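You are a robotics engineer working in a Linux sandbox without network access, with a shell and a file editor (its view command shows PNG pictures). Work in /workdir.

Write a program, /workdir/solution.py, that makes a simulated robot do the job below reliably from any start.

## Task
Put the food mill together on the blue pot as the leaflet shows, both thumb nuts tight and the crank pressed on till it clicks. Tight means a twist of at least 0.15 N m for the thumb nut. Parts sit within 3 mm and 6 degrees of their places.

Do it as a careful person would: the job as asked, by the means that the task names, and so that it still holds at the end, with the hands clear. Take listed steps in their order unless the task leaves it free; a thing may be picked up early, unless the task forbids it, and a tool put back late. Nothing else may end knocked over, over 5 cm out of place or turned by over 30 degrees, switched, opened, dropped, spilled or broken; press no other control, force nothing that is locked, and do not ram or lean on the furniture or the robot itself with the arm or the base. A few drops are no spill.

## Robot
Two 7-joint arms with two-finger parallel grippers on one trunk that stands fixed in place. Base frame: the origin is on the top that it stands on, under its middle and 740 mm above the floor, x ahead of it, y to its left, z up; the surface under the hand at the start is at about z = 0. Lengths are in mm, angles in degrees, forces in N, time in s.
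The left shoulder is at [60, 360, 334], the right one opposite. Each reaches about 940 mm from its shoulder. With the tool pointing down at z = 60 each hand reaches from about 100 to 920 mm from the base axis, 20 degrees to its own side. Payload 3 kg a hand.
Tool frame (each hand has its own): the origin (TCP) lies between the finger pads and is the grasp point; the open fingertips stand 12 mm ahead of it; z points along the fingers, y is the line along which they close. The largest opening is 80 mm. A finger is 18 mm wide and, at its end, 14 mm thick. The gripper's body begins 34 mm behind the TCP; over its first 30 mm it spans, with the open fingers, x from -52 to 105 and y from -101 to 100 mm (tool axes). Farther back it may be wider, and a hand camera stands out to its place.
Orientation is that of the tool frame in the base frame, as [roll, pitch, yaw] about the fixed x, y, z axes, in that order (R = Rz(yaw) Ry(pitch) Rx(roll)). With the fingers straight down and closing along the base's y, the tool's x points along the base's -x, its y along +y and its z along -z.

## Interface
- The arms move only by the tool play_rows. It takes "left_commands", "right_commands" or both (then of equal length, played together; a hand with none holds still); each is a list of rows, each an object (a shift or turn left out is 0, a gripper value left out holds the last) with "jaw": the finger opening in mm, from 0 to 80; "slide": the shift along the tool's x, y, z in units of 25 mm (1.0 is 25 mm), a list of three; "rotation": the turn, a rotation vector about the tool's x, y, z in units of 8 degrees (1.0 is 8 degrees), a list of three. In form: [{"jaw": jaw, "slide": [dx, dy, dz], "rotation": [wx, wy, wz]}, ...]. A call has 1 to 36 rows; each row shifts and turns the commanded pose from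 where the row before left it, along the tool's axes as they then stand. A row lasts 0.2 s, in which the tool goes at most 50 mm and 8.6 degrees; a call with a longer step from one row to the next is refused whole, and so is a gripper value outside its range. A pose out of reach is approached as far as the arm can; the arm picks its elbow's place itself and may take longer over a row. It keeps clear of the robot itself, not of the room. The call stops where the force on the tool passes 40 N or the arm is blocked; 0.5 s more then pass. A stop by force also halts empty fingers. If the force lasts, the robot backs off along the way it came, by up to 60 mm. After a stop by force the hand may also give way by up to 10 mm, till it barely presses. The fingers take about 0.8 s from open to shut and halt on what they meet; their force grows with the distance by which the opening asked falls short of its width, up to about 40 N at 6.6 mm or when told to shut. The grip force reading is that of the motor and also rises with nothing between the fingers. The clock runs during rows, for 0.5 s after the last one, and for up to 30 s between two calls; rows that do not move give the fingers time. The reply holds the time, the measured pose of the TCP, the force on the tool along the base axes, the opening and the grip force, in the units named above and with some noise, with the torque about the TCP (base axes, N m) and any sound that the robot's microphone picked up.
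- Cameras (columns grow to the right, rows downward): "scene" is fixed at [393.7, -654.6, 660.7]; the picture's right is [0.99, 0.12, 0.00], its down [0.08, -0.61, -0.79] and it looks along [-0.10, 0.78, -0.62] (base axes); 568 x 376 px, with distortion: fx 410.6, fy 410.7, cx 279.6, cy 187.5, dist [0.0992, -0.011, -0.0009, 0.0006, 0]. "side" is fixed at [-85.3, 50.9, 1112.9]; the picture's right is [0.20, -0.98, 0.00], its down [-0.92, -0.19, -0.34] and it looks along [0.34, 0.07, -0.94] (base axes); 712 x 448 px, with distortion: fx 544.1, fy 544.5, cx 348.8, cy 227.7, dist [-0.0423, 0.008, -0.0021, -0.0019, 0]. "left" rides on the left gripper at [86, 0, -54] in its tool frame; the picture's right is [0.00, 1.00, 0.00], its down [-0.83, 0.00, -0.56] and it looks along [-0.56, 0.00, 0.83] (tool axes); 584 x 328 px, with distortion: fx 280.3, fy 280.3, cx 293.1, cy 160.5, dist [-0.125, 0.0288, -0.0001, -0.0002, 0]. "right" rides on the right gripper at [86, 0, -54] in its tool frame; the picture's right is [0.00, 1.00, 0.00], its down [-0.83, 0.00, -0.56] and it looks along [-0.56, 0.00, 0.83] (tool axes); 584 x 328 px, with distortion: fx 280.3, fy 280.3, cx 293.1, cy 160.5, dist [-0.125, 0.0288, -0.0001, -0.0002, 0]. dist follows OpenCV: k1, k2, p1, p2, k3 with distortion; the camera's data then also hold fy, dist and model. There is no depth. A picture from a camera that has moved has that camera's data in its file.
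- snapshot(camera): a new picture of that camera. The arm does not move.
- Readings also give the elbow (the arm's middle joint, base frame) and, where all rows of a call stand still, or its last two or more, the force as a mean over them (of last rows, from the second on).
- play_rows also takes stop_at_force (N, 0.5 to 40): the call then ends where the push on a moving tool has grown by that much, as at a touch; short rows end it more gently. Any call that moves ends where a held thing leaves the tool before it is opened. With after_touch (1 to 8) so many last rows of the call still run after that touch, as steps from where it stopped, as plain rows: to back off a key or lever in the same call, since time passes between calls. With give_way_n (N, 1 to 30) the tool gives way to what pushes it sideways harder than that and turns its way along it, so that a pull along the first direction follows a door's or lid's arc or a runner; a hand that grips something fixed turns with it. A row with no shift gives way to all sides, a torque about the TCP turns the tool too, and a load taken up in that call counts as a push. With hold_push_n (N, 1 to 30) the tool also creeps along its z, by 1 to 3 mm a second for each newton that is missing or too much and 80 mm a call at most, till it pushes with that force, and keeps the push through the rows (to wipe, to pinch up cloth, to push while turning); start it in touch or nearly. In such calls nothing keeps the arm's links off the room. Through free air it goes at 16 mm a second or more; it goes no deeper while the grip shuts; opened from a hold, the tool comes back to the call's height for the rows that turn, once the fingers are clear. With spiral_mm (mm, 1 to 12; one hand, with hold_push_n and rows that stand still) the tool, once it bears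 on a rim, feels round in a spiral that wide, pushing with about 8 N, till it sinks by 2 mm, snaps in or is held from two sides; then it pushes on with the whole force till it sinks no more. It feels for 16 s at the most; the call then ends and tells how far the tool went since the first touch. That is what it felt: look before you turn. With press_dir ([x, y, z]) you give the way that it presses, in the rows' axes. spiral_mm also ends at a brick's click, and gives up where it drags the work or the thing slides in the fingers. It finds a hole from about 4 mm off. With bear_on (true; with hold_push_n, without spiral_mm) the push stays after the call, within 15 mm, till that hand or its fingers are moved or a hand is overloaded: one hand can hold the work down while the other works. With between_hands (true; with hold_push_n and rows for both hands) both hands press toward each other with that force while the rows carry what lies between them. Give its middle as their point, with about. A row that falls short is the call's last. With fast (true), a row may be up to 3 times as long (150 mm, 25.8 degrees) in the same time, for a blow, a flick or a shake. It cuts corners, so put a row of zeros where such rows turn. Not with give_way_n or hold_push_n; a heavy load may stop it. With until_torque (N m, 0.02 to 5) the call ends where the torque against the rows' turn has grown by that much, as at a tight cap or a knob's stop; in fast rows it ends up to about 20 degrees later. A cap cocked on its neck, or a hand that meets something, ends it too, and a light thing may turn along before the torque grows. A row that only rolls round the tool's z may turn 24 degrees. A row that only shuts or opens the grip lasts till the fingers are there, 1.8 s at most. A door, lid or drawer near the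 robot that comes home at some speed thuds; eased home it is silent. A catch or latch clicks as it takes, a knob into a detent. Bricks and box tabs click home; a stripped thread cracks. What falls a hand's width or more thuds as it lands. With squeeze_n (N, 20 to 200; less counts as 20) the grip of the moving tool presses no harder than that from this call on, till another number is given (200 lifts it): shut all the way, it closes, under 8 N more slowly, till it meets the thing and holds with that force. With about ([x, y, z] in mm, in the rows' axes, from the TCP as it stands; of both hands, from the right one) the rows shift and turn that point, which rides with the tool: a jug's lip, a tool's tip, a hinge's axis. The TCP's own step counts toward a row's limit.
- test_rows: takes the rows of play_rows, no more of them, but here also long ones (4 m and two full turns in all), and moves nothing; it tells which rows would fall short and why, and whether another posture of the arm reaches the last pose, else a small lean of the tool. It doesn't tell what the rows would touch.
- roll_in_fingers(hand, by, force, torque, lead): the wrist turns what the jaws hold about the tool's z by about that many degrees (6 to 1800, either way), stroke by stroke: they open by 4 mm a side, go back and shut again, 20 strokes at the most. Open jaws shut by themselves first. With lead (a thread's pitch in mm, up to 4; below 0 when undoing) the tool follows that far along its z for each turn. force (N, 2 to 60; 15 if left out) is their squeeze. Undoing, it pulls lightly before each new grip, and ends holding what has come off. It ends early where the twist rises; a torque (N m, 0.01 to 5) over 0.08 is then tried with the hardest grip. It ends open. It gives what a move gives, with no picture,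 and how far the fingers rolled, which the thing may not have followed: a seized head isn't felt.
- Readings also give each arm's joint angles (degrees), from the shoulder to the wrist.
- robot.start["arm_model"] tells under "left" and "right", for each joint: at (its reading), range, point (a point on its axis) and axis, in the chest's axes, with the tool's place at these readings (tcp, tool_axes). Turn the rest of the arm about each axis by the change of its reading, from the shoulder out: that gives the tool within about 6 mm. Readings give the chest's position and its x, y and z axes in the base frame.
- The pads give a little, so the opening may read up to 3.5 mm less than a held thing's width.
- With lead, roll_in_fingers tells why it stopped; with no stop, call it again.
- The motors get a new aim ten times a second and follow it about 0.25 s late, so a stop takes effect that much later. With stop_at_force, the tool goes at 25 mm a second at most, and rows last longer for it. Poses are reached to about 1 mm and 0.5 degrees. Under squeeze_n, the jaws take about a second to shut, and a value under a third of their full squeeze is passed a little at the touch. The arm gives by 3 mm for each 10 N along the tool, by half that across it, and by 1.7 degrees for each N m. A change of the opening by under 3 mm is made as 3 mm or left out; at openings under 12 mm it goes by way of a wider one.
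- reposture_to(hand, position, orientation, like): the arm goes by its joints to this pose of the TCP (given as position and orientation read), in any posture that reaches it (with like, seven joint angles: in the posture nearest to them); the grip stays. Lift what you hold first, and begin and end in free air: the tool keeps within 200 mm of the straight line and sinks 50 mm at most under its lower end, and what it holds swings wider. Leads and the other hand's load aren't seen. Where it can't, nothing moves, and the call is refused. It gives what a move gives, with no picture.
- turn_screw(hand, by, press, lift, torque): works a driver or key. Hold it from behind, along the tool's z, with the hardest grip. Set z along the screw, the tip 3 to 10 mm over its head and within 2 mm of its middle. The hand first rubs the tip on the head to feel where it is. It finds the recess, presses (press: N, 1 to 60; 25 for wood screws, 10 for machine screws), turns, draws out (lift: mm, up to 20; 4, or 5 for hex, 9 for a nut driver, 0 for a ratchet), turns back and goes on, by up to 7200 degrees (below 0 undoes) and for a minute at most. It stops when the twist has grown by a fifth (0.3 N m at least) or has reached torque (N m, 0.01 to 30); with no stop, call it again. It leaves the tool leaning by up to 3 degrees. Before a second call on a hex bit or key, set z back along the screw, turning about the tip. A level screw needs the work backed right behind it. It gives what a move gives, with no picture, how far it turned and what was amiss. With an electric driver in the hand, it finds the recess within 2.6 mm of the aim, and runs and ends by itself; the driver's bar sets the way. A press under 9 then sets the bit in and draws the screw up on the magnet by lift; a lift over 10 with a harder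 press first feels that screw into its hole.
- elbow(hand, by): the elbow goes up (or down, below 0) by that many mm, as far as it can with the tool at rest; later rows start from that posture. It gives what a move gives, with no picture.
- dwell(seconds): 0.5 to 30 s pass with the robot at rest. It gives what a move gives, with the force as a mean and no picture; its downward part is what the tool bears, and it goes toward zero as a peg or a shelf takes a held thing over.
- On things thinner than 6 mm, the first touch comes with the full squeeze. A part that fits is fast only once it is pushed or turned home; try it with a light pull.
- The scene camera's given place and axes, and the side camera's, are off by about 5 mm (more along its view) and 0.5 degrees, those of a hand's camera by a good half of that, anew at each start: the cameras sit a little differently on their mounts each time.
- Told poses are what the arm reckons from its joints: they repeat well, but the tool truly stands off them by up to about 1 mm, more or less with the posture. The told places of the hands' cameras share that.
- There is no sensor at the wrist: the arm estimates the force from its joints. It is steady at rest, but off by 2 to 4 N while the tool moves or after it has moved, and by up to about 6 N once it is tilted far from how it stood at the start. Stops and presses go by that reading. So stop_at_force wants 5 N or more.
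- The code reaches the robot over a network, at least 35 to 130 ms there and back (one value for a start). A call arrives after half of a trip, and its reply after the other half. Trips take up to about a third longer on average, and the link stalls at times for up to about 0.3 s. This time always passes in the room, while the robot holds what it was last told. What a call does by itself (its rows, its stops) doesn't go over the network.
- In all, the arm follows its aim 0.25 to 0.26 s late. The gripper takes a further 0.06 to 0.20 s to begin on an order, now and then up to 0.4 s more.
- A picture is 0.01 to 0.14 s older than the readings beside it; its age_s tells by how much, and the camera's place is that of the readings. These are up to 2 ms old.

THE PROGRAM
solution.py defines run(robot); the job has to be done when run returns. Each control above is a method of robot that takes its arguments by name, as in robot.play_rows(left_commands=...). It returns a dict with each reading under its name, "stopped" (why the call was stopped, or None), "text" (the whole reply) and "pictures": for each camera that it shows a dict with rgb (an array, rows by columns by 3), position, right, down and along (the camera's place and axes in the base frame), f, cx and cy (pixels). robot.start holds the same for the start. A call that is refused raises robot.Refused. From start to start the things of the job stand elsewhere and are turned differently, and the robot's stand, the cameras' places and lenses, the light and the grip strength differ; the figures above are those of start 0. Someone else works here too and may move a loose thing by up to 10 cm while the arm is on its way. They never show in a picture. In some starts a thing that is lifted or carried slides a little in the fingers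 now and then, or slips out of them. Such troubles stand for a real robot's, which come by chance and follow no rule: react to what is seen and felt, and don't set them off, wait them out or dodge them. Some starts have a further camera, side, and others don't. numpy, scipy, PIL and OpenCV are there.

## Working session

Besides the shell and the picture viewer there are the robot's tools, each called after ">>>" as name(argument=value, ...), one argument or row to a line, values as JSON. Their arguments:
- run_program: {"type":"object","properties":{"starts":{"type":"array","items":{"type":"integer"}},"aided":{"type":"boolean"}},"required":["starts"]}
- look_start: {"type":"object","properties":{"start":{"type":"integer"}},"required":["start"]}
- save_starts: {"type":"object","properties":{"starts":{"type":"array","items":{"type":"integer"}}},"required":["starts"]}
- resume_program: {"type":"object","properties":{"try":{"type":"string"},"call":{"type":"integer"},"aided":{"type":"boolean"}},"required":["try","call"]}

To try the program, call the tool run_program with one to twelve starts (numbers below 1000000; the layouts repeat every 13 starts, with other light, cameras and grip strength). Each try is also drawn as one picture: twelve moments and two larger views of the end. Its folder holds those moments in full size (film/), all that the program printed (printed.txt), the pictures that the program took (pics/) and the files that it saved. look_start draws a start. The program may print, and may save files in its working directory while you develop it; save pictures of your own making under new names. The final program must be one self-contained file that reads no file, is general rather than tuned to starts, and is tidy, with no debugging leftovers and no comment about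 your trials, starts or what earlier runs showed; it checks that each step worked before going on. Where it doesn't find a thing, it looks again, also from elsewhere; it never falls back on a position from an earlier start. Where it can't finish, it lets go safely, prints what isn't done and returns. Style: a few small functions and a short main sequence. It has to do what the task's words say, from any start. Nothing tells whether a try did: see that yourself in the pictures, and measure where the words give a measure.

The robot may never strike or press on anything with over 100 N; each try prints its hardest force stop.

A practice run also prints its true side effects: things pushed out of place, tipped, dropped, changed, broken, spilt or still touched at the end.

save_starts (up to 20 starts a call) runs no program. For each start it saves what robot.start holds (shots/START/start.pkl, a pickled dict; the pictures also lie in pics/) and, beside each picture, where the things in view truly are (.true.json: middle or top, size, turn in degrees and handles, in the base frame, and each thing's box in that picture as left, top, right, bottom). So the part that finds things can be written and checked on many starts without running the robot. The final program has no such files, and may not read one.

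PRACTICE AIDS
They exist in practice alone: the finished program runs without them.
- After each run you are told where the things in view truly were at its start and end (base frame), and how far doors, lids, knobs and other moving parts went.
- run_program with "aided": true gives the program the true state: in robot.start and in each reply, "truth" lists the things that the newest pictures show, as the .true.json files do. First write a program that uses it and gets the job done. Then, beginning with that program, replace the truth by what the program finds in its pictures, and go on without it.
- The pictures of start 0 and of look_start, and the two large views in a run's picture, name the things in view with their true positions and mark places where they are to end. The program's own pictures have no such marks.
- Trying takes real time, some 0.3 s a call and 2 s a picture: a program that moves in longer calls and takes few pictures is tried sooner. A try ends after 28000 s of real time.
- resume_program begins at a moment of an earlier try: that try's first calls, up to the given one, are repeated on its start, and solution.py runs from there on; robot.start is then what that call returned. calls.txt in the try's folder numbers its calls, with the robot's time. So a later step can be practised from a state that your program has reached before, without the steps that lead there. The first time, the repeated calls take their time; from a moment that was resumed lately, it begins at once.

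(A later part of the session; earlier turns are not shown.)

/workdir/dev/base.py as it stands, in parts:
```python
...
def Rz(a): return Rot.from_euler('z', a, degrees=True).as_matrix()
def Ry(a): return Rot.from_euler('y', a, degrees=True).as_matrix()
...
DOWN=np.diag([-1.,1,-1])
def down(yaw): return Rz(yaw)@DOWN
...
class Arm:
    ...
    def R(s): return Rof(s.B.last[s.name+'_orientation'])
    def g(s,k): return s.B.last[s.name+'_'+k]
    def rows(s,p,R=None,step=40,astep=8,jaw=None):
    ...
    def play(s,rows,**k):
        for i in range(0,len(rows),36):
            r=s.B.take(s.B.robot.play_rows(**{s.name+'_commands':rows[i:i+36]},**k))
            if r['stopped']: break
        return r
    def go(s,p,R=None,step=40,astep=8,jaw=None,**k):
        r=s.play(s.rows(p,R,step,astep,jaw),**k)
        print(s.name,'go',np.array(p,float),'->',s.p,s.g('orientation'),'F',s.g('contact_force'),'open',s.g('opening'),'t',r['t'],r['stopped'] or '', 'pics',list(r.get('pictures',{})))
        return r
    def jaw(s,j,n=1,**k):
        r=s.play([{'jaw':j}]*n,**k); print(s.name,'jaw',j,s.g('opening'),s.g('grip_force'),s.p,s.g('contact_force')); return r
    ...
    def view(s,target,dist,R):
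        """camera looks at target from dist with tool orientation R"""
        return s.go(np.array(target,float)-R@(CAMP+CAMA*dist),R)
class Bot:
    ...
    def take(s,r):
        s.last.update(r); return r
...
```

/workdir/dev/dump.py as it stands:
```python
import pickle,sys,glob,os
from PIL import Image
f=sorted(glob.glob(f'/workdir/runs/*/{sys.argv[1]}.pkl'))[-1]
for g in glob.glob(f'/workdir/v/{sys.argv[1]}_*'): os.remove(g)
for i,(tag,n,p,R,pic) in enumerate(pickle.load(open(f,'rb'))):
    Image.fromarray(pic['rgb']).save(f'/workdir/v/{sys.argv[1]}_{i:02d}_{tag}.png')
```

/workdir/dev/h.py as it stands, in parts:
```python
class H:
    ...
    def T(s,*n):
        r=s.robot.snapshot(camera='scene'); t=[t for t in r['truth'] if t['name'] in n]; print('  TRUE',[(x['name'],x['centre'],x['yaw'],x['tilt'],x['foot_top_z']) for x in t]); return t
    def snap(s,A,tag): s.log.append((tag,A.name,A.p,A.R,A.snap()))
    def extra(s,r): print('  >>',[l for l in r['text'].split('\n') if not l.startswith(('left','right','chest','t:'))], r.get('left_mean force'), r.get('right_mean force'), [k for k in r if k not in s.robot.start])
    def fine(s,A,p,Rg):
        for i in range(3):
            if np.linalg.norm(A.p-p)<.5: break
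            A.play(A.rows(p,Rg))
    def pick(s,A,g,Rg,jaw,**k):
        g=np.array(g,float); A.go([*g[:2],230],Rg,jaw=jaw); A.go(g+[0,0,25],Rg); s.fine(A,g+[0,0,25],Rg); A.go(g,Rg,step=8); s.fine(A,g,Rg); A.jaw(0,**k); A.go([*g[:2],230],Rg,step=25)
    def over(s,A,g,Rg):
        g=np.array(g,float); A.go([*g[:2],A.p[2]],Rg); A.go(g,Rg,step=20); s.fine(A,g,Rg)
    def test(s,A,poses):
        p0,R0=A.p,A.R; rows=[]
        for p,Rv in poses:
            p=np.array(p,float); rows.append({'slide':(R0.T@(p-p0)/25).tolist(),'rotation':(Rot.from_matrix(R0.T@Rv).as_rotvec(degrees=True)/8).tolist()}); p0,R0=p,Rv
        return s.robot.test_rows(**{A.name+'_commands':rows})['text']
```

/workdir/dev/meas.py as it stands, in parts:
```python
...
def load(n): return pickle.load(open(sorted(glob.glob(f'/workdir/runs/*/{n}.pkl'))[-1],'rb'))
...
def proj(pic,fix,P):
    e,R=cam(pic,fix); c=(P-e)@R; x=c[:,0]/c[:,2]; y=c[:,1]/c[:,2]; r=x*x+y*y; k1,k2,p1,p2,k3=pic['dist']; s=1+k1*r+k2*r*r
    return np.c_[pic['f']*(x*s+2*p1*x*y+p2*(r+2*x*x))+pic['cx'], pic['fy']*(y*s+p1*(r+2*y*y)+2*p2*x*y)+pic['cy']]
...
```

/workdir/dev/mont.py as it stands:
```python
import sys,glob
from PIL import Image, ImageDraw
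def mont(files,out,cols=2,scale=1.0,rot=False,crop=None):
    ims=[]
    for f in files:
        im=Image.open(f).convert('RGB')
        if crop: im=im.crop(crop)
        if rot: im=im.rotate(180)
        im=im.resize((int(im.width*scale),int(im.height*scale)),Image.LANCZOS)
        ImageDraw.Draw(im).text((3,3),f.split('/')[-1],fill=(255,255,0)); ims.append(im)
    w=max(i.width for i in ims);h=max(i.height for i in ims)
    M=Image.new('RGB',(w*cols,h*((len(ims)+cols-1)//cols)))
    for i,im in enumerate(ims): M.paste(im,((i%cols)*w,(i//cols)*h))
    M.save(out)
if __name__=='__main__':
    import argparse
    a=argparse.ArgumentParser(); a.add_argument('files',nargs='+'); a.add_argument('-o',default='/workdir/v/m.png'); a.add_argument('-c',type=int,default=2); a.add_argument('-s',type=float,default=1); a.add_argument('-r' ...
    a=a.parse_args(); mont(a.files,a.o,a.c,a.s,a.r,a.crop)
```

```bash
cd /workdir; cat > dev/e9.py <<'EOF'
def run(robot):
    h=H(robot); B=h.B; L,R=B.L,B.R; T,snap,pick,over=h.T,h.snap,h.pick,h.over
    def roll(a,step=24,dz=0,still=2,A=R,**k):
        n=int(np.ceil(abs(a)/step))
        return A.play([{'rotation':[0,0,a/n/8],'slide':[0,0,dz/n/25]}]*n+[{}]*still,**k)
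    def st(tag,r): print(tag,R.p,R.g('orientation'),'op',R.g('opening'),'F',R.g('contact_force'),'T',R.g('ft_torque'),r['stopped'] or '',[v for k,v in r.items() if 'sound' in k or 'heard' in k],end='')
    def TT():
        t=robot.snapshot(camera='scene')['truth']; print('    TRUE',[(x['centre'][:2],x['yaw']) for x in t if x['name'] in('mill bowl','enamel pot') or x['name']=='thumb nut' and x['centre'][2]>50])
    def tz(A,n=6): return [B.take(robot.dwell(seconds=.5))[A.name+'_ft_torque'][2] for i in range(n)]
    print('rest',tz(R,12))
    for i in range(16):
        r=roll(3,still=0); st('fine',r); print(tz(R,4),end=''); TT()
    r=R.play([{'jaw':36}]); st('open',r); print(tz(R,8)); TT()
    for step in (24,8,3):
        for th in (.15,.2,.25,.3):
            roll(-100,A=L); a=tz(L,2); roll(8,A=L,still=0); b=tz(L,2); r=roll(92,step=step,A=L,still=0,until_torque=th); print(step,th,a,b,tz(L,2),r['stopped'])
            L.play(L.rows(L.p,down(0)))
EOF
cat dev/base.py dev/h.py dev/e9.py > solution.py; tail -5 runs/015_start1/calls.txt
```

```text
263 306.2 s snapshot
264 307.0 s play_rows
265 307.1 s snapshot
266 308.4 s play_rows
267 308.4 s snapshot
```

>>> resume_program(
  try="015_start1",
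  call=265,
  aided=true,
)

```text
start 1: the program ran to its end; ended at 588 s after 238 calls; force stops 0; side effects: none; picture: runs/016_start1/film.png
truly, at the start (base frame, mm): enamel pot middle [405.0, 168.0, 45.0], turned -77.0 degrees; mill bowl middle [305.0, 513.0, 48.0], turned 21.0 degrees; sieve disc middle [158.0, -7.0, 10.0], turned -74.0 degrees; mill paddle middle [244.0, -284.0, 52.0], turned 62.0 degrees; spacer sleeve middle [299.0, -46.0, 8.0], turned -23.0 degrees; cross bar middle [416.0, -89.0, 18.0], turned -79.0 degrees; thumb nut middle [202.0, 157.0, 8.0], turned -1.0 degrees; thumb nut middle [494.0, -4.0, 8.0], turned 20.0 degrees; mill crank middle [304.0, -183.0, 10.0], turned 0.0 degrees; leaflet middle [689.0, 239.0, 133.0], turned -83.0 degrees; bar rest middle [416.0, -89.0, 7.0], turned -79.0 degrees
truly, at the end (base frame, mm): enamel pot middle [406.0, 169.0, 45.0], turned -77.0 degrees; mill bowl middle [406.0, 172.0, 108.0], turned -80.0 degrees; sieve disc middle [405.0, 172.0, 73.0], turned -77.0 degrees; mill paddle middle [403.0, 173.0, 120.0], turned -174.0 degrees; spacer sleeve middle [405.0, 172.0, 126.0], turned -29.0 degrees; cross bar middle [405.0, 171.0, 139.0], turned -80.0 degrees; thumb nut middle [202.0, 157.0, 8.0], turned -1.0 degrees; thumb nut middle [423.0, 75.0, 151.0], turned -118.0 degrees; mill crank middle [304.0, -183.0, 10.0], turned 0.0 degrees; bar rest middle [416.0, -89.0, 7.0], turned -79.0 degrees; leaflet middle [689.0, 239.0, 133.0], turned -83.0 degrees
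3 F [-2.3, -4.9, -1.1] T [-0.07, 0.26, 0.1]  [][-0.05, 0.08, 0.12, 0.08]    TRUE [([406.0, 169.0], -77.0), ([407.0, 169.0], -80.0), ([424.0, 73.0], -118.0)]
fine [426.   71.2 156. ] [-180.0, 0.0, 149.4] op 25.0 F [-2.7, -3.2, -0.1] T [-0.11, 0.01, 0.29]  [][0.14, 0.05, 0.01, -0.03]    TRUE [([406.0, 169.0], -77.0), ([407.0, 170.0], -80.0), ([423.0, 73.0], -118.0)]
fine [426.5  71.1 156.6] [-179.9, 0.0, 146.3] op 25.0 F [-3.0, -6.2, -0.1] T [-0.02, 0.03, 0.1]  [][0.07, 0.05, 0.04, 0.03]    TRUE [([406.0, 169.0], -77.0), ([407.0, 170.0], -81.0), ([423.0, 74.0], -119.0)]
fine [427.   70.9 156.1] [180.0, 0.0, 143.1] op 25.0 F [-2.4, -4.1, -0.1] T [-0.12, 0.07, 0.23]  [][0.13, 0.1, 0.09, 0.13]    TRUE [([406.0, 169.0], -77.0), ([407.0, 171.0], -80.0), ([423.0, 74.0], -118.0)]
fine [426.6  70.9 156.1] [-179.9, 0.0, 140.2] op 24.6 F [-2.1, -4.9, 0.9] T [0.06, 0.18, 0.29]  [][0.15, 0.11, 0.11, 0.17]    TRUE [([406.0, 169.0], -77.0), ([407.0, 171.0], -80.0), ([423.0, 74.0], -118.0)]
fine [426.8  71.  156. ] [-179.9, -0.3, 136.7] op 24.3 F [-1.2, -4.6, 1.4] T [-0.13, -0.01, 0.08]  [][-0.01, -0.07, -0.05, 0.06]    TRUE [([406.0, 169.0], -77.0), ([406.0, 171.0], -80.0), ([423.0, 75.0], -118.0)]
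fine [426.3  71.5 156.1] [-179.8, -0.2, 134.1] op 24.3 F [-1.5, -3.4, 0.1] T [0.0, 0.26, 0.05]  [][0.11, 0.03, 0.02, 0.01]    TRUE [([406.0, 169.0], -77.0), ([406.0, 172.0], -80.0), ([423.0, 75.0], -118.0)]
open [426.7  71.5 156. ] [-179.8, -0.2, 134.0] op 36.2 F [0.9, 0.7, 0.1] T [-0.2, 0.22, -0.04]  [][-0.04, -0.05, -0.04, -0.04, -0.04, -0.04, -0.04, -0.04]
    TRUE [([406.0, 169.0], -77.0), ([406.0, 172.0], -80.0), ([423.0, 75.0], -118.0)]
24 0.15 [-0.05, -0.06] [-0.16, -0.16] [-0.01, 0.0] stopped in row 2 (left hand): the torque grew by the amount asked; the commanded pose is now the measured one
24 0.2 [0.08, 0.09] [0.05, 0.06] [0.08, 0.08] None
24 0.25 [0.03, 0.04] [-0.04, -0.04] [0.01, 0.0] None
24 0.3 [0.04, 0.05] [-0.15, -0.14] [-0.05, -0.05] None
8 0.15 [0.07, 0.07] [-0.03, -0.02] [0.05, 0.05] None
8 0.2 [-0.13, -0.14] [-0.11, -0.11] [-0.12, -0.12] None
8 0.25 [-0.14, -0.14] [0.02, 0.01] [0.02, 0.01] None
8 0.3 [0.06, 0.06] [-0.09, -0.08] [0.0, 0.0] None
3 0.15 [-0.02, -0.02] [0.05, 0.04] [-0.06, -0.06] None
3 0.2 [0.06, 0.06] [-0.17, -0.17] [0.03, 0.03] stopped in row 7 (left hand): the torque grew by the amount asked; the commanded pose is now the measured one
3 0.25 [-0.03, -0.02] [-0.01, 0.0] [-0.06, -0.06] None
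3 0.3 [0.04, 0.04] [-0.13, -0.14] [0.01, 0.01] None
```

```bash
cd /workdir; cat runs/016_start1/printed.txt | cut -c1-280
```

```text
rest [0.23, 0.26, 0.19, 0.43, 0.11, 0.14, -0.04, 0.11, 0.04, 0.1, 0.29, 0.11]
fine [425.8  71.7 156.3] [-180.0, 0.1, 179.7] op 24.3 F [-2.5, -0.6, -0.8] T [-0.1, 0.21, 0.43]  [][0.24, 0.26, 0.33, 0.27]    TRUE [([405.0, 168.0], -77.0), ([408.0, 168.0], -79.0), ([426.0, 72.0], -107.0)]
fine [425.8  71.7 156. ] [180.0, 0.0, 176.8] op 24.3 F [-4.3, -1.8, -1.6] T [0.04, 0.03, 0.53]  [][0.43, 0.25, 0.12, 0.1]    TRUE [([405.0, 168.0], -77.0), ([408.0, 168.0], -79.0), ([426.0, 72.0], -109.0)]
fine [425.6  71.7 156.2] [180.0, 0.0, 173.8] op 24.3 F [-5.1, -2.2, -0.5] T [-0.15, -0.1, 0.42]  [][0.35, 0.2, 0.08, 0.26]    TRUE [([405.0, 168.0], -77.0), ([408.0, 168.0], -79.0), ([426.0, 72.0], -112.0)]
fine [425.9  71.7 156.2] [180.0, 0.0, 171.0] op 24.6 F [-4.2, -2.4, -0.6] T [-0.17, 0.17, 0.3]  [][0.23, 0.14, 0.09, 0.04]    TRUE [([405.0, 168.0], -77.0), ([408.0, 168.0], -79.0), ([426.0, 72.0], -113.0)]
fine [425.6  71.8 156.4] [-180.0, 0.1, 167.5] op 24.6 F [-4.6, -1.8, 0.7] T [-0.14, 0.11, 0.61]  [][0.37, 0.19, 0.15, 0.13]    TRUE [([405.0, 168.0], -77.0), ([408.0, 168.0], -80.0), ([426.0, 72.0], -114.0)]
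fine [426.   71.5 156. ] [-180.0, 0.1, 164.7] op 25.0 F [-4.0, -2.4, 1.0] T [-0.28, 0.05, 0.35]  [][0.28, 0.11, 0.22, 0.1]    TRUE [([405.0, 168.0], -77.0), ([408.0, 168.0], -80.0), ([425.0, 72.0], -115.0)]
fine [425.6  71.3 156.3] [180.0, 0.1, 161.4] op 25.0 F [-4.0, -3.6, 0.8] T [-0.1, 0.05, 0.4]  [][0.28, 0.28, 0.25, 0.17]    TRUE [([405.0, 168.0], -77.0), ([408.0, 168.0], -80.0), ([425.0, 72.0], -116.0)]
fine [425.6  71.1 155.9] [180.0, 0.1, 158.7] op 25.0 F [-4.0, -2.4, 1.7] T [-0.16, 0.07, 0.47]  [][0.29, 0.11, 0.24, 0.16]    TRUE [([405.0, 168.0], -77.0), ([407.0, 169.0], -80.0), ([424.0, 72.0], -117.0)]
fine [426.7  71.  156. ] [-180.0, 0.0, 155.4] op 25.0 F [-2.2, -1.5, -0.1] T [-0.22, 0.15, 0.28]  [][0.23, 0.2, 0.08, -0.01]    TRUE [([405.0, 168.0], -77.0), ([407.0, 169.0], -80.0), ([424.0, 72.0], -117.0)]
fine [426.7  70.8 156. ] [-179.9, 0.0, 152.4] op 25.3 F [-2.3, -4.9, -1.1] T [-0.07, 0.26, 0.1]  [][-0.05, 0.08, 0.12, 0.08]    TRUE [([406.0, 169.0], -77.0), ([407.0, 169.0], -80.0), ([424.0, 73.0], -118.0)]
fine [426.   71.2 156. ] [-180.0, 0.0, 149.4] op 25.0 F [-2.7, -3.2, -0.1] T [-0.11, 0.01, 0.29]  [][0.14, 0.05, 0.01, -0.03]    TRUE [([406.0, 169.0], -77.0), ([407.0, 170.0], -80.0), ([423.0, 73.0], -118.0)]
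fine [426.5  71.1 156.6] [-179.9, 0.0, 146.3] op 25.0 F [-3.0, -6.2, -0.1] T [-0.02, 0.03, 0.1]  [][0.07, 0.05, 0.04, 0.03]    TRUE [([406.0, 169.0], -77.0), ([407.0, 170.0], -81.0), ([423.0, 74.0], -119.0)]
fine [427.   70.9 156.1] [180.0, 0.0, 143.1] op 25.0 F [-2.4, -4.1, -0.1] T [-0.12, 0.07, 0.23]  [][0.13, 0.1, 0.09, 0.13]    TRUE [([406.0, 169.0], -77.0), ([407.0, 171.0], -80.0), ([423.0, 74.0], -118.0)]
fine [426.6  70.9 156.1] [-179.9, 0.0, 140.2] op 24.6 F [-2.1, -4.9, 0.9] T [0.06, 0.18, 0.29]  [][0.15, 0.11, 0.11, 0.17]    TRUE [([406.0, 169.0], -77.0), ([407.0, 171.0], -80.0), ([423.0, 74.0], -118.0)]
fine [426.8  71.  156. ] [-179.9, -0.3, 136.7] op 24.3 F [-1.2, -4.6, 1.4] T [-0.13, -0.01, 0.08]  [][-0.01, -0.07, -0.05, 0.06]    TRUE [([406.0, 169.0], -77.0), ([406.0, 171.0], -80.0), ([423.0, 75.0], -118.0)]
fine [426.3  71.5 156.1] [-179.8, -0.2, 134.1] op 24.3 F [-1.5, -3.4, 0.1] T [0.0, 0.26, 0.05]  [][0.11, 0.03, 0.02, 0.01]    TRUE [([406.0, 169.0], -77.0), ([406.0, 172.0], -80.0), ([423.0, 75.0], -118.0)]
open [426.7  71.5 156. ] [-179.8, -0.2, 134.0] op 36.2 F [0.9, 0.7, 0.1] T [-0.2, 0.22, -0.04]  [][-0.04, -0.05, -0.04, -0.04, -0.04, -0.04, -0.04, -0.04]
    TRUE [([406.0, 169.0], -77.0), ([406.0, 172.0], -80.0), ([423.0, 75.0], -118.0)]
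24 0.15 [-0.05, -0.06] [-0.16, -0.16] [-0.01, 0.0] stopped in row 2 (left hand): the torque grew by the amount asked; the commanded pose is now the measured one
24 0.2 [0.08, 0.09] [0.05, 0.06] [0.08, 0.08] None
24 0.25 [0.03, 0.04] [-0.04, -0.04] [0.01, 0.0] None
24 0.3 [0.04, 0.05] [-0.15, -0.14] [-0.05, -0.05] None
8 0.15 [0.07, 0.07] [-0.03, -0.02] [0.05, 0.05] None
8 0.2 [-0.13, -0.14] [-0.11, -0.11] [-0.12, -0.12] None
8 0.25 [-0.14, -0.14] [0.02, 0.01] [0.02, 0.01] None
8 0.3 [0.06, 0.06] [-0.09, -0.08] [0.0, 0.0] None
3 0.15 [-0.02, -0.02] [0.05, 0.04] [-0.06, -0.06] None
3 0.2 [0.06, 0.06] [-0.17, -0.17] [0.03, 0.03] stopped in row 7 (left hand): the torque grew by the amount asked; the commanded pose is now the measured one
3 0.25 [-0.03, -0.02] [-0.01, 0.0] [-0.06, -0.06] None
3 0.3 [0.04, 0.04] [-0.13, -0.14] [0.01, 0.01] None
```

```bash
cd /workdir
cat > dev/e10.py <<'EOF'
def run(robot):
    h=H(robot); B=h.B; L,R=B.L,B.R; T,snap,pick,over=h.T,h.snap,h.pick,h.over
    L.go([500,300,420],down(0)); R.go([500,-300,420],down(0))
    # right camera looks along +y, horizontally
    Rv=Rz(90)@Ry(-55.75)@DOWN
    P=np.array([480,230,430.])
    L.go(P,down(0))
    R.view(P+[0,0,60],380,Rv)
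    for yaw in (0,90,-90):
        L.go(P,down(yaw)); h.fine(L,P,down(yaw)); snap(R,f'hand{yaw}'); h.log[-1]+= ((L.p,L.R),)
    L.go(P,down(0),jaw=30); snap(R,'hand30'); h.log[-1]+= ((L.p,L.R),)
    L.go(P,down(90),jaw=30); snap(R,'hand30'); h.log[-1]+= ((L.p,L.R),)
    pickle.dump(h.log,open('e10.pkl','wb'))
EOF
cat dev/base.py dev/h.py dev/e10.py > solution.py
```

```text
(no output)
```

>>> run_program(
  starts=[8],
  aided=true,
)

```text
start 8: the program ran to its end; ended at 30 s after 22 calls; force stops 0; side effects: none; picture: runs/017_start8/film.png
truly, at the start (base frame, mm): enamel pot middle [357.0, -197.0, 45.0], turned -1.0 degrees; mill bowl middle [360.0, 116.0, 48.0], turned -8.0 degrees; sieve disc middle [195.0, -295.0, 10.0], turned -97.0 degrees; mill paddle middle [156.0, -654.0, 52.0], turned -57.0 degrees; spacer sleeve middle [242.0, -417.0, 8.0], turned -50.0 degrees; cross bar middle [409.0, -466.0, 18.0], turned -107.0 degrees; thumb nut middle [471.0, -191.0, 8.0], turned 91.0 degrees; thumb nut middle [526.0, -533.0, 8.0], turned 15.0 degrees; mill crank middle [307.0, -611.0, 10.0], turned 164.0 degrees; leaflet middle [671.0, -208.0, 133.0], turned -103.0 degrees; bar rest middle [409.0, -466.0, 7.0], turned -107.0 degrees
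truly, at the end (base frame, mm): enamel pot middle [357.0, -197.0, 45.0], turned -1.0 degrees; mill bowl middle [360.0, 116.0, 48.0], turned -8.0 degrees; sieve disc middle [195.0, -295.0, 10.0], turned -97.0 degrees; mill paddle middle [156.0, -654.0, 52.0], turned -57.0 degrees; spacer sleeve middle [242.0, -417.0, 8.0], turned -50.0 degrees; cross bar middle [409.0, -466.0, 18.0], turned -107.0 degrees; thumb nut middle [471.0, -191.0, 8.0], turned 91.0 degrees; thumb nut middle [526.0, -533.0, 8.0], turned 15.0 degrees; mill crank middle [307.0, -611.0, 10.0], turned 164.0 degrees
left go [500. 300. 420.] -> [500.3 300.  419.7] [-179.9, 0.0, -180.0] F [-0.7, -0.4, 1.1] open 80.0 t 2.5  pics []
right go [ 500. -300.  420.] -> [ 499.9 -299.8  419.7] [-179.9, -0.1, 180.0] F [0.4, -1.3, 1.4] open 80.0 t 4.1  pics []
left go [480. 230. 430.] -> [479.6 229.3 430.5] [179.9, 0.0, -180.0] F [-0.3, 1.3, 0.1] open 80.0 t 5.2  pics []
right go [480.  -57.  530.7] -> [480.5 -57.  531.4] [-179.8, 55.9, -89.7] F [1.6, -2.5, 3.3] open 80.0 t 8.4  pics []
left go [480. 230. 430.] -> [480.6 229.4 429.4] [180.0, -0.1, -180.0] F [-0.8, 0.1, 0.3] open 80.0 t 9.2  pics []
left go [480. 230. 430.] -> [479.3 231.4 430.6] [179.9, 0.2, -89.9] F [0.6, 1.1, -2.2] open 80.0 t 14.6  pics []
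left go [480. 230. 430.] -> [480.5 229.7 429.4] [179.9, 0.0, 90.2] F [0.6, 1.5, 0.4] open 80.0 t 22.2  pics []
left go [480. 230. 430.] -> [479.9 230.  429.7] [179.9, 0.0, -179.5] F [-0.4, 1.7, -1.8] open 30.4 t 26.8  pics []
left go [480. 230. 430.] -> [480.  230.4 430.8] [-179.9, 0.0, -90.0] F [-0.1, 2.3, -0.6] open 30.4 t 29.8  pics []
```

```bash
cd /workdir; cat > dev/handview.py <<'EOF'
import sys; sys.path.insert(0,'dev')
from meas import *
log=load('e10'); out=[]
for i,(tag,arm,p,R,pic,(lp,LR)) in enumerate(log[:3]+log[4:]):
    # rectify on the plane through TCP perpendicular to base y
    xs=np.arange(-170,170,.5); zs=np.arange(290,-30,-.5); X,Z=np.meshgrid(xs,zs)
    P=np.c_[lp[0]+X.ravel(),np.full(X.size,lp[1]),lp[2]+Z.ravel()]
    uv=proj(pic,np.zeros(6),P).reshape(*X.shape,2).astype(np.float32)
    im=cv2.remap(pic['rgb'][...,::-1],uv[...,0],uv[...,1],cv2.INTER_CUBIC).copy()
    for x in range(-160,170,20): cv2.line(im,(int((x+170)*2),630),(int((x+170)*2),640),(0,0,255)); cv2.putText(im,str(x),(int((x+170)*2)-12,628),0,.3,(0,0,255))
    for z in range(-20,290,20): cv2.line(im,(0,int((290-z)*2)),(12,int((290-z)*2)),(0,0,255)); cv2.putText(im,str(z),(14,int((290-z)*2)+3),0,.3,(0,0,255))
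    for x in range(-160,170,20):
        for z in range(-20,290,20): cv2.circle(im,(int((x+170)*2),int((290-z)*2)),1,(0,0,255),-1)
    out.append(im)
cv2.imwrite('v/m.png',np.vstack([np.hstack(out[:2]),np.hstack(out[2:])]))
EOF
python3 dev/handview.py
```

```text
(no output)
```

View /workdir/v/m.png

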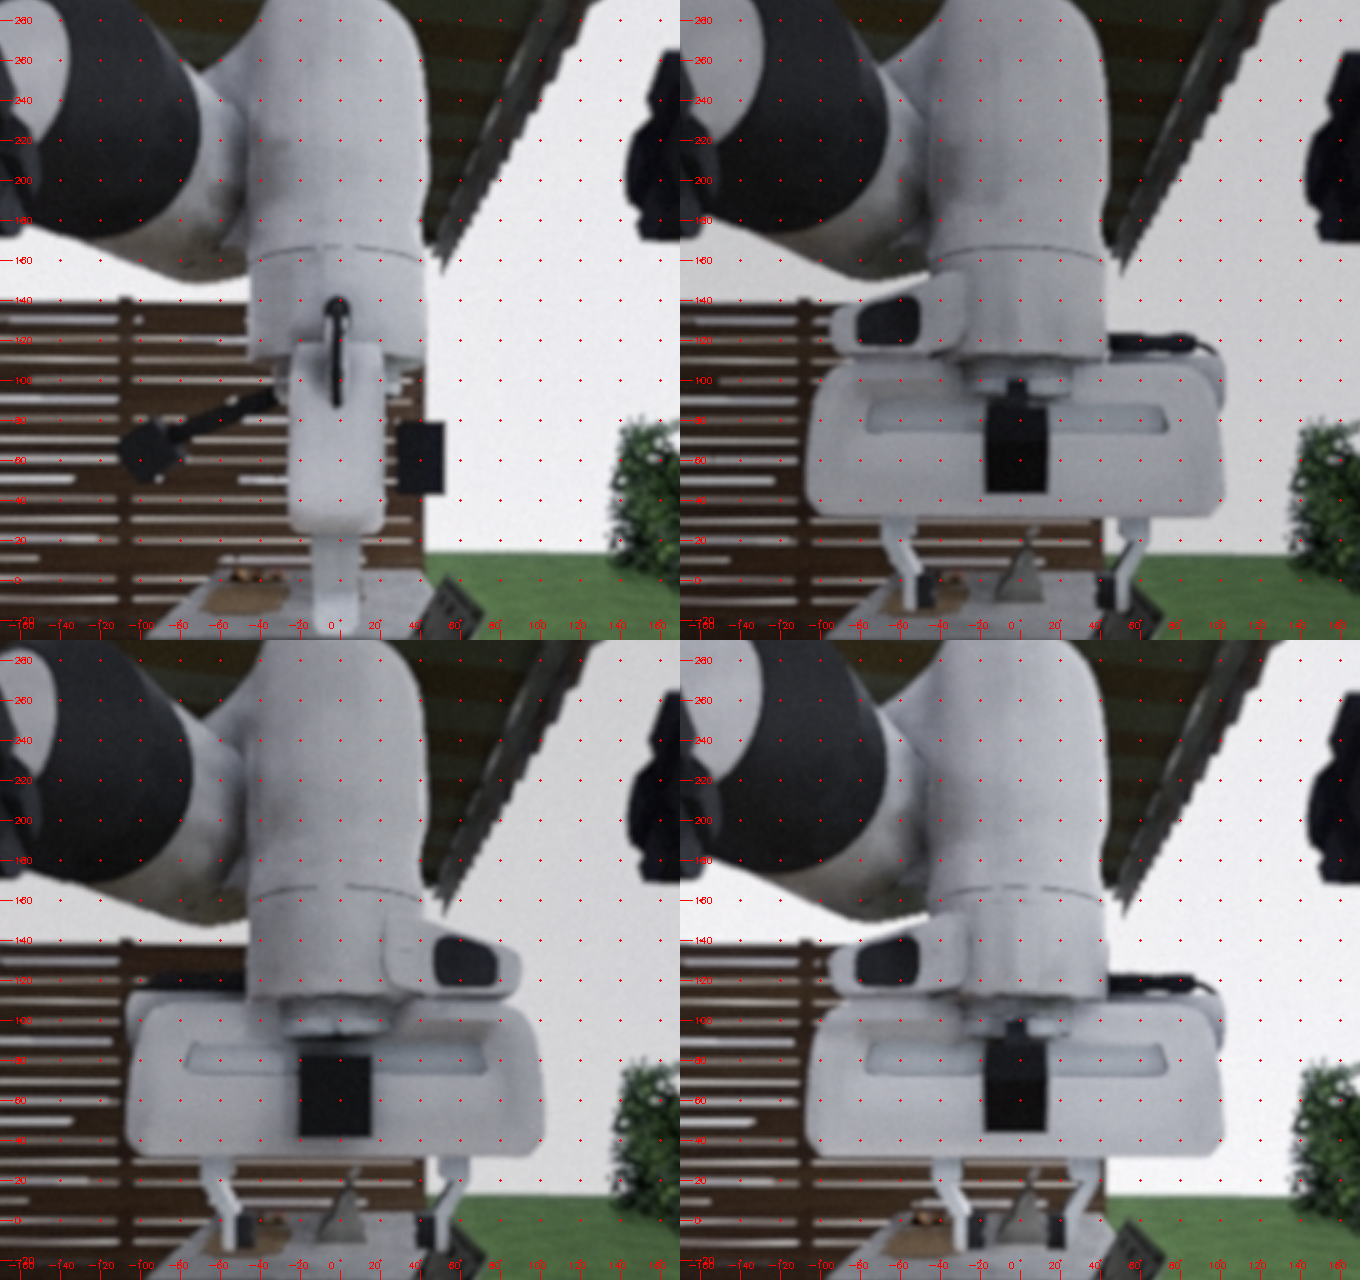

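```bash
cd /workdir
cat > dev/e11.py <<'EOF'
def run(robot):
    h=H(robot); B=h.B; L,R=B.L,B.R; T,snap,pick,over=h.T,h.snap,h.pick,h.over
    def tool(yaw,t): return Rz(yaw)@Ry(t)@DOWN
    R.go([*R.p[:2],260]); R.go([400,-150,260],down(90),jaw=42)
    K=np.array([332.8,-190.8,16.]); Rg=tool(90,-30)
    R.go(K-Rg[:,2]*90,Rg); snap(R,'crank'); R.go(K-Rg[:,2]*25,Rg); h.fine(R,K-Rg[:,2]*25,Rg); R.go(K,Rg,step=6,stop_at_force=8); h.fine(R,K,Rg); snap(R,'crank'); R.jaw(0); T('mill crank'); snap(R,'crank')
    R.go(K+[0,0,150]); T('mill crank')
    P=np.array([560,-300,0.])
    for yaw in (0,45,90,135,180): print(yaw,h.test(R,[(P+[0,0,150],tool(yaw,60)),(P+[0,0,30],tool(yaw,60))])[:200])
    R.go(P+[0,0,170],tool(90,0)); R.go(P+[0,0,150],tool(135,60)); T('mill crank'); snap(R,'crank'); print(R.g('joint angles'))
    R.go(P+[0,0,55],step=20); R.go(P+[0,0,26],step=2,stop_at_force=6); T('mill crank'); snap(R,'crank'); print(R.g('joint angles'))
    R.jaw(42); T('mill crank'); R.go(R.p+[0,0,100]); t=T('mill crank')[0]
    yaw=t['yaw']; hub=np.array([*t['centre'][:2],0])-Rz(yaw)@[30.35,0,0]
    R.go(R.p+[0,0,100],tool(135,0))
    gy=yaw if abs((yaw-60+180)%360-180)<100 else yaw+180
    print('hub',hub,yaw,gy)
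    pick(R,hub+[0,0,16],down(gy),36); snap(R,'crank'); T('mill crank')
    t=T('cross bar','spacer sleeve'); C=np.array([407,167.7,0])
    R.go([*R.p[:2],260]); R.go(C+[0,0,260],down(101)); over(R,C+[0,0,200],down(101)); snap(R,'crank')
    r=R.go(C+[0,0,170],step=2,stop_at_force=6); h.extra(r); T('mill crank','mill paddle'); snap(R,'crank')
    for i in range(14):
        r=R.go(R.p+[0,0,-2.5],step=1); h.extra(r); T('mill crank')
        if r['stopped'] or R.g('contact_force')[2]>28: break
    R.jaw(36); R.go(R.p+[0,0,60]); T('mill crank','mill paddle','mill bowl'); snap(R,'crank')
    pickle.dump(h.log,open('e11.pkl','wb'))
EOF
cat dev/base.py dev/h.py dev/e11.py > solution.py
```

```text
(no output)
```

>>> resume_program(
  try="015_start1",
  call=267,
  aided=true,
)

```text
start 1: the program ran to its end; ended at 380 s after 84 calls; force stops 0; side effects: none; picture: runs/018_start1/film.png
truly, at the start (base frame, mm): enamel pot middle [405.0, 168.0, 45.0], turned -77.0 degrees; mill bowl middle [305.0, 513.0, 48.0], turned 21.0 degrees; sieve disc middle [158.0, -7.0, 10.0], turned -74.0 degrees; mill paddle middle [244.0, -284.0, 52.0], turned 62.0 degrees; spacer sleeve middle [299.0, -46.0, 8.0], turned -23.0 degrees; cross bar middle [416.0, -89.0, 18.0], turned -79.0 degrees; thumb nut middle [202.0, 157.0, 8.0], turned -1.0 degrees; thumb nut middle [494.0, -4.0, 8.0], turned 20.0 degrees; mill crank middle [304.0, -183.0, 10.0], turned 0.0 degrees; leaflet middle [689.0, 239.0, 133.0], turned -83.0 degrees; bar rest middle [416.0, -89.0, 7.0], turned -79.0 degrees
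truly, at the end (base frame, mm): enamel pot middle [405.0, 167.0, 45.0], turned -77.0 degrees; mill bowl middle [406.0, 164.0, 108.0], turned -77.0 degrees; sieve disc middle [406.0, 165.0, 73.0], turned -74.0 degrees; mill paddle middle [404.0, 165.0, 120.0], turned -178.0 degrees; spacer sleeve middle [406.0, 163.0, 126.0], turned -30.0 degrees; cross bar middle [405.0, 163.0, 139.0], turned -77.0 degrees; thumb nut middle [202.0, 157.0, 8.0], turned -1.0 degrees; thumb nut middle [429.0, 69.0, 151.0], turned -101.0 degrees; mill crank middle [391.0, 203.0, 153.0], turned 102.0 degrees; leaflet middle [689.0, 239.0, 133.0], turned -83.0 degrees; bar rest middle [416.0, -89.0, 7.0], turned -79.0 degrees
90, [156.0, 180.0])]
right go [406.  169.9 171.5] -> [406.1 169.5 172.4] [180.0, 0.3, -78.9] F [-1.7, 7.1, 1.9] open 18.6 t 367.6  pics []
  >> [] None None ["right joints allow a turn about the tool's z of"]
  TRUE [('mill crank', [389.0, 201.0, 167.0], 102.0, 90, [155.0, 179.0])]
right go [406.1 169.5 169.9] -> [405.7 169.8 170.2] [179.9, 0.3, -78.8] F [-2.6, 6.7, 2.1] open 18.6 t 369.1  pics []
  >> [] None None ["right joints allow a turn about the tool's z of"]
  TRUE [('mill crank', [389.0, 201.0, 165.0], 102.0, 90, [153.0, 176.0])]
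right go [405.7 169.8 167.7] -> [405.7 170.4 168.8] [180.0, 0.4, -78.8] F [-2.9, 6.1, 4.8] open 18.6 t 370.4  pics []
  >> [] None None ["right joints allow a turn about the tool's z of"]
  TRUE [('mill crank', [389.0, 202.0, 163.0], 102.0, 90, [151.0, 175.0])]
right go [405.7 170.4 166.3] -> [405.5 170.8 167.1] [-179.9, 0.4, -78.8] F [-1.6, 7.1, 5.4] open 18.6 t 371.8  pics []
  >> [] None None ["right joints allow a turn about the tool's z of"]
  TRUE [('mill crank', [389.0, 202.0, 161.0], 102.0, 90, [149.0, 173.0])]
right go [405.5 170.8 164.6] -> [405.4 170.1 162.4] [-180.0, 0.3, -78.8] F [-2.8, 6.8, 1.7] open 18.6 t 373.1  pics []
  >> [] None None ["right joints allow a turn about the tool's z of"]
  TRUE [('mill crank', [388.0, 202.0, 157.0], 102.0, 90, [145.0, 169.0])]
right go [405.4 170.1 159.9] -> [405.7 170.5 160.8] [-180.0, 0.4, -78.8] F [-2.6, 8.3, 2.5] open 18.6 t 374.4  pics []
  >> [] None None ["right joints allow a turn about the tool's z of"]
  TRUE [('mill crank', [389.0, 202.0, 155.0], 102.0, 90, [143.0, 167.0])]
right go [405.7 170.5 158.3] -> [406.  170.9 158.6] [-180.0, 0.5, -78.8] F [-2.5, 6.4, 2.9] open 18.6 t 375.8  pics []
  >> [] None None ["right joints allow a turn about the tool's z of"]
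  TRUE [('mill crank', [389.0, 202.0, 153.0], 102.0, 90, [141.0, 166.0])]
right go [406.  170.9 156.1] -> [406.  170.9 158.3] [180.0, 0.7, -78.8] F [-2.1, 5.0, 8.7] open 18.6 t 377.1  pics []
  >> [] None None ["right joints allow a turn about the tool's z of"]
  TRUE [('mill crank', [389.0, 202.0, 153.0], 102.0, 90, [141.0, 166.0])]
right jaw 36 35.5 0.0 [405.7 170.8 158.1] [0.1, 0.2, 0.0]
right go [405.7 170.8 218.1] -> [406.9 168.  213.4] [180.0, 0.1, -78.8] F [0.8, 1.9, -0.3] open 35.5 t 379.6  pics []
  TRUE [('mill bowl', [406.0, 164.0, 108.0], -77.0, 0, [60.0, 155.0]), ('mill paddle', [404.0, 165.0, 120.0], -178.0, 2, [66.0, 174.0]), ('mill crank', [391.0, 203.0, 153.0], 102.0, 91, [140.0, 166.0])]
```

```bash
cd /workdir; cat runs/018_start1/printed.txt | cut -c1-280
```

```text
right go [426.8  71.9 260. ] -> [427.4  71.4 260.8] [179.9, 0.1, -178.3] F [1.0, 0.7, -0.6] open 36.2 t 309.7  pics []
right go [ 400. -150.  260.] -> [ 399.6 -149.6  259.4] [179.9, 0.2, -89.8] F [0.3, 0.7, -0.3] open 42.2 t 312.7  pics []
right go [ 332.8 -235.8   93.9] -> [ 332.9 -236.4   94.2] [179.9, 30.0, -90.2] F [2.2, -1.1, 0.3] open 42.2 t 314.4  pics []
right go [ 332.8 -203.3   37.7] -> [ 333.  -202.8   37.5] [-179.8, 29.9, -89.9] F [1.4, -0.6, 0.5] open 42.2 t 315.5  pics []
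right go [ 332.8 -190.8   16. ] -> [ 332.2 -191.6   15.9] [179.7, 29.7, -90.2] F [1.1, -0.8, -0.2] open 42.2 t 317.9  pics []
right jaw 0 20.5 40.7 [ 333.6 -190.6   16. ] [1.3, -1.0, -0.2]
  TRUE [('mill crank', [305.0, -183.0, 10.0], 0.0, 90, [-2.0, 22.0])]
right go [ 332.8 -190.8  166. ] -> [ 332.3 -191.2  166.3] [-179.8, 29.9, -90.0] F [1.5, -1.1, -1.2] open 0.0 t 323.9 stopped in row 4 (right hand): the held thing left the tool; the commanded pose is now the measured one pics []
  TRUE [('mill crank', [387.0, -237.0, 26.0], 147.0, 106, [-5.0, 56.0])]
0 every row is in reach
45 every row is in reach
90 every row is in reach
135 every row is in reach
180 right hand would fall short: row 1, 2 (row 1: joint 6 at its end (1 is at the shoulder); short by 65.0 mm and 31.0 degrees; no clear posture reaches the last pose from here; it does with the tool turn
right go [ 560. -300.  170.] -> [ 560.  -300.9  169.8] [180.0, 0.0, -89.8] F [-0.5, 0.2, -1.1] open 0.0 t 326.6  pics []
right go [ 560. -300.  150.] -> [ 559.4 -299.5  150.1] [179.9, -60.0, -45.0] F [-0.5, 2.7, -1.0] open 0.0 t 329.2  pics []
  TRUE [('mill crank', [399.0, -236.0, 10.0], 146.0, 91, [-3.0, 23.0])]
[40.2, 12.7, -21.1, 141.7, -96.3, 48.2, -30.1]
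right go [ 560. -300.   55.] -> [ 560.8 -299.7   55.4] [-180.0, -60.1, -45.2] F [-0.9, 3.1, -0.4] open 0.0 t 331.1  pics []
right go [ 560. -300.   26.] -> [ 559.4 -300.9   25.5] [179.9, -60.0, -45.1] F [-0.2, 1.5, 0.1] open 0.0 t 334.7  pics []
  TRUE [('mill crank', [399.0, -236.0, 10.0], 146.0, 91, [-3.0, 23.0])]
[40.1, 34.7, -19.8, 133.0, -102.0, 45.3, -12.8]
right jaw 42 42.2 0.1 [ 559.4 -300.9   25.5] [-0.3, 1.4, 0.1]
  TRUE [('mill crank', [399.0, -236.0, 10.0], 146.0, 91, [-3.0, 23.0])]
right go [ 559.4 -300.9  125.5] -> [ 558.8 -301.   125.7] [179.9, -59.8, -45.0] F [-0.3, 1.6, -1.3] open 42.2 t 337.6  pics []
  TRUE [('mill crank', [399.0, -236.0, 10.0], 146.0, 91, [-3.0, 23.0])]
right go [ 558.8 -301.   225.7] -> [ 558.7 -300.2  226.3] [179.9, -0.1, -45.0] F [0.6, 0.3, -0.7] open 42.2 t 339.9  pics []
hub [ 424.2 -253.     0. ] 146.0 146.0
right go [ 424.2 -253.   230. ] -> [ 424.1 -253.2  229.1] [-179.8, -0.4, -34.2] F [0.7, 0.5, -1.2] open 36.5 t 341.6  pics []
right go [ 424.2 -253.    41. ] -> [ 423.9 -252.3   41.1] [179.9, 0.2, -33.8] F [0.2, -0.1, -0.9] open 36.5 t 343.2  pics []
right go [ 424.2 -253.    16. ] -> [ 424.4 -253.1   15.6] [-179.6, -0.1, -33.8] F [0.6, -0.1, -0.3] open 36.5 t 345.4  pics []
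right jaw 0 18.6 40.2 [ 424.5 -253.1   15.8] [-0.1, 0.3, -0.4]
right go [ 424.2 -253.   230. ] -> [ 424.  -252.5  230.2] [180.0, 0.0, -33.9] F [-0.2, 1.8, -1.0] open 18.6 t 348.9  pics []
  TRUE [('mill crank', [390.0, -242.0, 225.0], 148.0, 90, [212.0, 237.0])]
  TRUE [('spacer sleeve', [407.0, 168.0, 126.0], -29.0, 0, [118.0, 134.0]), ('cross bar', [407.0, 167.0, 139.0], -79.0, 0, [135.0, 143.0])]
right go [ 424.  -252.5  260. ] -> [ 424.4 -251.8  259.9] [180.0, 0.0, -33.8] F [0.1, 0.9, -1.1] open 18.6 t 350.1  pics []
right go [407.  167.7 260. ] -> [408.4 167.1 259.1] [-179.9, -0.1, -79.1] F [-0.1, 0.2, -0.1] open 18.6 t 352.9  pics []
right go [407.  167.7 259.1] -> [407.1 167.7 258.3] [-179.9, -0.1, -79.0] F [-0.5, 0.3, -0.3] open 18.6 t 353.7  pics []
right go [407.  167.7 200. ] -> [406.6 167.9 201. ] [179.7, -0.1, -79.0] F [0.0, 0.4, -0.8] open 18.6 t 354.9  pics []
right go [407.  167.7 170. ] -> [406.9 168.  187.4] [-179.8, -0.1, -79.0] F [0.3, 0.9, -0.1] open 18.6 t 358.3 stopped in row 9 (right hand): the force on the tool changed by as much as was asked; the commanded pose now lies on the row's line, as far along as the tool got pics []
  >> ["stopped in row 9 (right hand): the force on the tool changed by as much as was asked; the commanded pose now lies on the row's line, as far along as the tool got"] None None ["right joints allow a turn about the tool's z of", 'stopped in row 9 (right hand)']
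  TRUE [('mill paddle', [404.0, 170.0, 120.0], -173.0, 0, [67.0, 172.0]), ('mill crank', [390.0, 199.0, 181.0], 102.0, 90, [169.0, 194.0])]
right go [406.9 168.  184.9] -> [407.2 168.4 187.4] [-179.8, 0.0, -79.0] F [0.1, 0.5, 3.7] open 18.6 t 359.7  pics []
  >> [] None None ["right joints allow a turn about the tool's z of"]
  TRUE [('mill crank', [390.0, 199.0, 181.0], 102.0, 90, [169.0, 194.0])]
right go [407.2 168.4 184.9] -> [407.2 168.4 187.3] [-179.7, 0.1, -79.0] F [-0.2, -0.5, 7.0] open 18.6 t 361.0  pics []
  >> [] None None ["right joints allow a turn about the tool's z of"]
  TRUE [('mill crank', [390.0, 199.0, 182.0], 102.0, 90, [169.0, 194.0])]
right go [407.2 168.4 184.8] -> [408.  168.5 187.2] [-179.8, 0.4, -78.9] F [0.1, 0.5, 11.2] open 18.6 t 362.3  pics []
  >> [] None None ["right joints allow a turn about the tool's z of"]
  TRUE [('mill crank', [391.0, 200.0, 182.0], 102.0, 90, [169.0, 194.0])]
right go [408.  168.5 184.7] -> [408.4 168.6 187.2] [-179.8, 0.4, -78.9] F [-0.1, -1.2, 15.5] open 18.6 t 363.6  pics []
  >> [] None None ["right joints allow a turn about the tool's z of"]
  TRUE [('mill crank', [391.0, 200.0, 182.0], 102.0, 90, [169.0, 194.0])]
right go [408.4 168.6 184.7] -> [408.5 168.7 187.4] [-179.7, 0.5, -78.9] F [-0.1, -2.4, 20.5] open 18.6 t 365.0  pics []
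  >> [] None None ["right joints allow a turn about the tool's z of"]
  TRUE [('mill crank', [391.0, 200.0, 181.0], 102.0, 90, [169.0, 193.0])]
right go [408.5 168.7 184.9] -> [406.  169.9 174. ] [180.0, 0.3, -78.9] F [-1.2, 5.7, 1.2] open 18.6 t 366.3  pics []
  >> [] None None ["right joints allow a turn about the tool's z of"]
  TRUE [('mill crank', [389.0, 201.0, 168.0], 102.0, 90, [156.0, 180.0])]
right go [406.  169.9 171.5] -> [406.1 169.5 172.4] [180.0, 0.3, -78.9] F [-1.7, 7.1, 1.9] open 18.6 t 367.6  pics []
  >> [] None None ["right joints allow a turn about the tool's z of"]
  TRUE [('mill crank', [389.0, 201.0, 167.0], 102.0, 90, [155.0, 179.0])]
right go [406.1 169.5 169.9] -> [405.7 169.8 170.2] [179.9, 0.3, -78.8] F [-2.6, 6.7, 2.1] open 18.6 t 369.1  pics []
  >> [] None None ["right joints allow a turn about the tool's z of"]
  TRUE [('mill crank', [389.0, 201.0, 165.0], 102.0, 90, [153.0, 176.0])]
right go [405.7 169.8 167.7] -> [405.7 170.4 168.8] [180.0, 0.4, -78.8] F [-2.9, 6.1, 4.8] open 18.6 t 370.4  pics []
  >> [] None None ["right joints allow a turn about the tool's z of"]
  TRUE [('mill crank', [389.0, 202.0, 163.0], 102.0, 90, [151.0, 175.0])]
right go [405.7 170.4 166.3] -> [405.5 170.8 167.1] [-179.9, 0.4, -78.8] F [-1.6, 7.1, 5.4] open 18.6 t 371.8  pics []
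  >> [] None None ["right joints allow a turn about the tool's z of"]
  TRUE [('mill crank', [389.0, 202.0, 161.0], 102.0, 90, [149.0, 173.0])]
right go [405.5 170.8 164.6] -> [405.4 170.1 162.4] [-180.0, 0.3, -78.8] F [-2.8, 6.8, 1.7] open 18.6 t 373.1  pics []
  >> [] None None ["right joints allow a turn about the tool's z of"]
  TRUE [('mill crank', [388.0, 202.0, 157.0], 102.0, 90, [145.0, 169.0])]
right go [405.4 170.1 159.9] -> [405.7 170.5 160.8] [-180.0, 0.4, -78.8] F [-2.6, 8.3, 2.5] open 18.6 t 374.4  pics []
  >> [] None None ["right joints allow a turn about the tool's z of"]
  TRUE [('mill crank', [389.0, 202.0, 155.0], 102.0, 90, [143.0, 167.0])]
right go [405.7 170.5 158.3] -> [406.  170.9 158.6] [-180.0, 0.5, -78.8] F [-2.5, 6.4, 2.9] open 18.6 t 375.8  pics []
  >> [] None None ["right joints allow a turn about the tool's z of"]
  TRUE [('mill crank', [389.0, 202.0, 153.0], 102.0, 90, [141.0, 166.0])]
right go [406.  170.9 156.1] -> [406.  170.9 158.3] [180.0, 0.7, -78.8] F [-2.1, 5.0, 8.7] open 18.6 t 377.1  pics []
  >> [] None None ["right joints allow a turn about the tool's z of"]
  TRUE [('mill crank', [389.0, 202.0, 153.0], 102.0, 90, [141.0, 166.0])]
right jaw 36 35.5 0.0 [405.7 170.8 158.1] [0.1, 0.2, 0.0]
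right go [405.7 170.8 218.1] -> [406.9 168.  213.4] [180.0, 0.1, -78.8] F [0.8, 1.9, -0.3] open 35.5 t 379.6  pics []
  TRUE [('mill bowl', [406.0, 164.0, 108.0], -77.0, 0, [60.0, 155.0]), ('mill paddle', [404.0, 165.0, 120.0], -178.0, 2, [66.0, 174.0]), ('mill crank', [391.0, 203.0, 153.0], 102.0, 91, [140.0, 166.0])]
```

```bash
cd /workdir; python3 dev/dump.py e11; ls v/e11*; python3 dev/mont.py $(ls v/e11_* | head -4) -c 2 -s 1.2
```

```text
v/e11_00_crank.png
v/e11_01_crank.png
v/e11_02_crank.png
v/e11_03_crank.png
v/e11_04_crank.png
v/e11_05_crank.png
v/e11_06_crank.png
v/e11_07_crank.png
v/e11_08_crank.png
```

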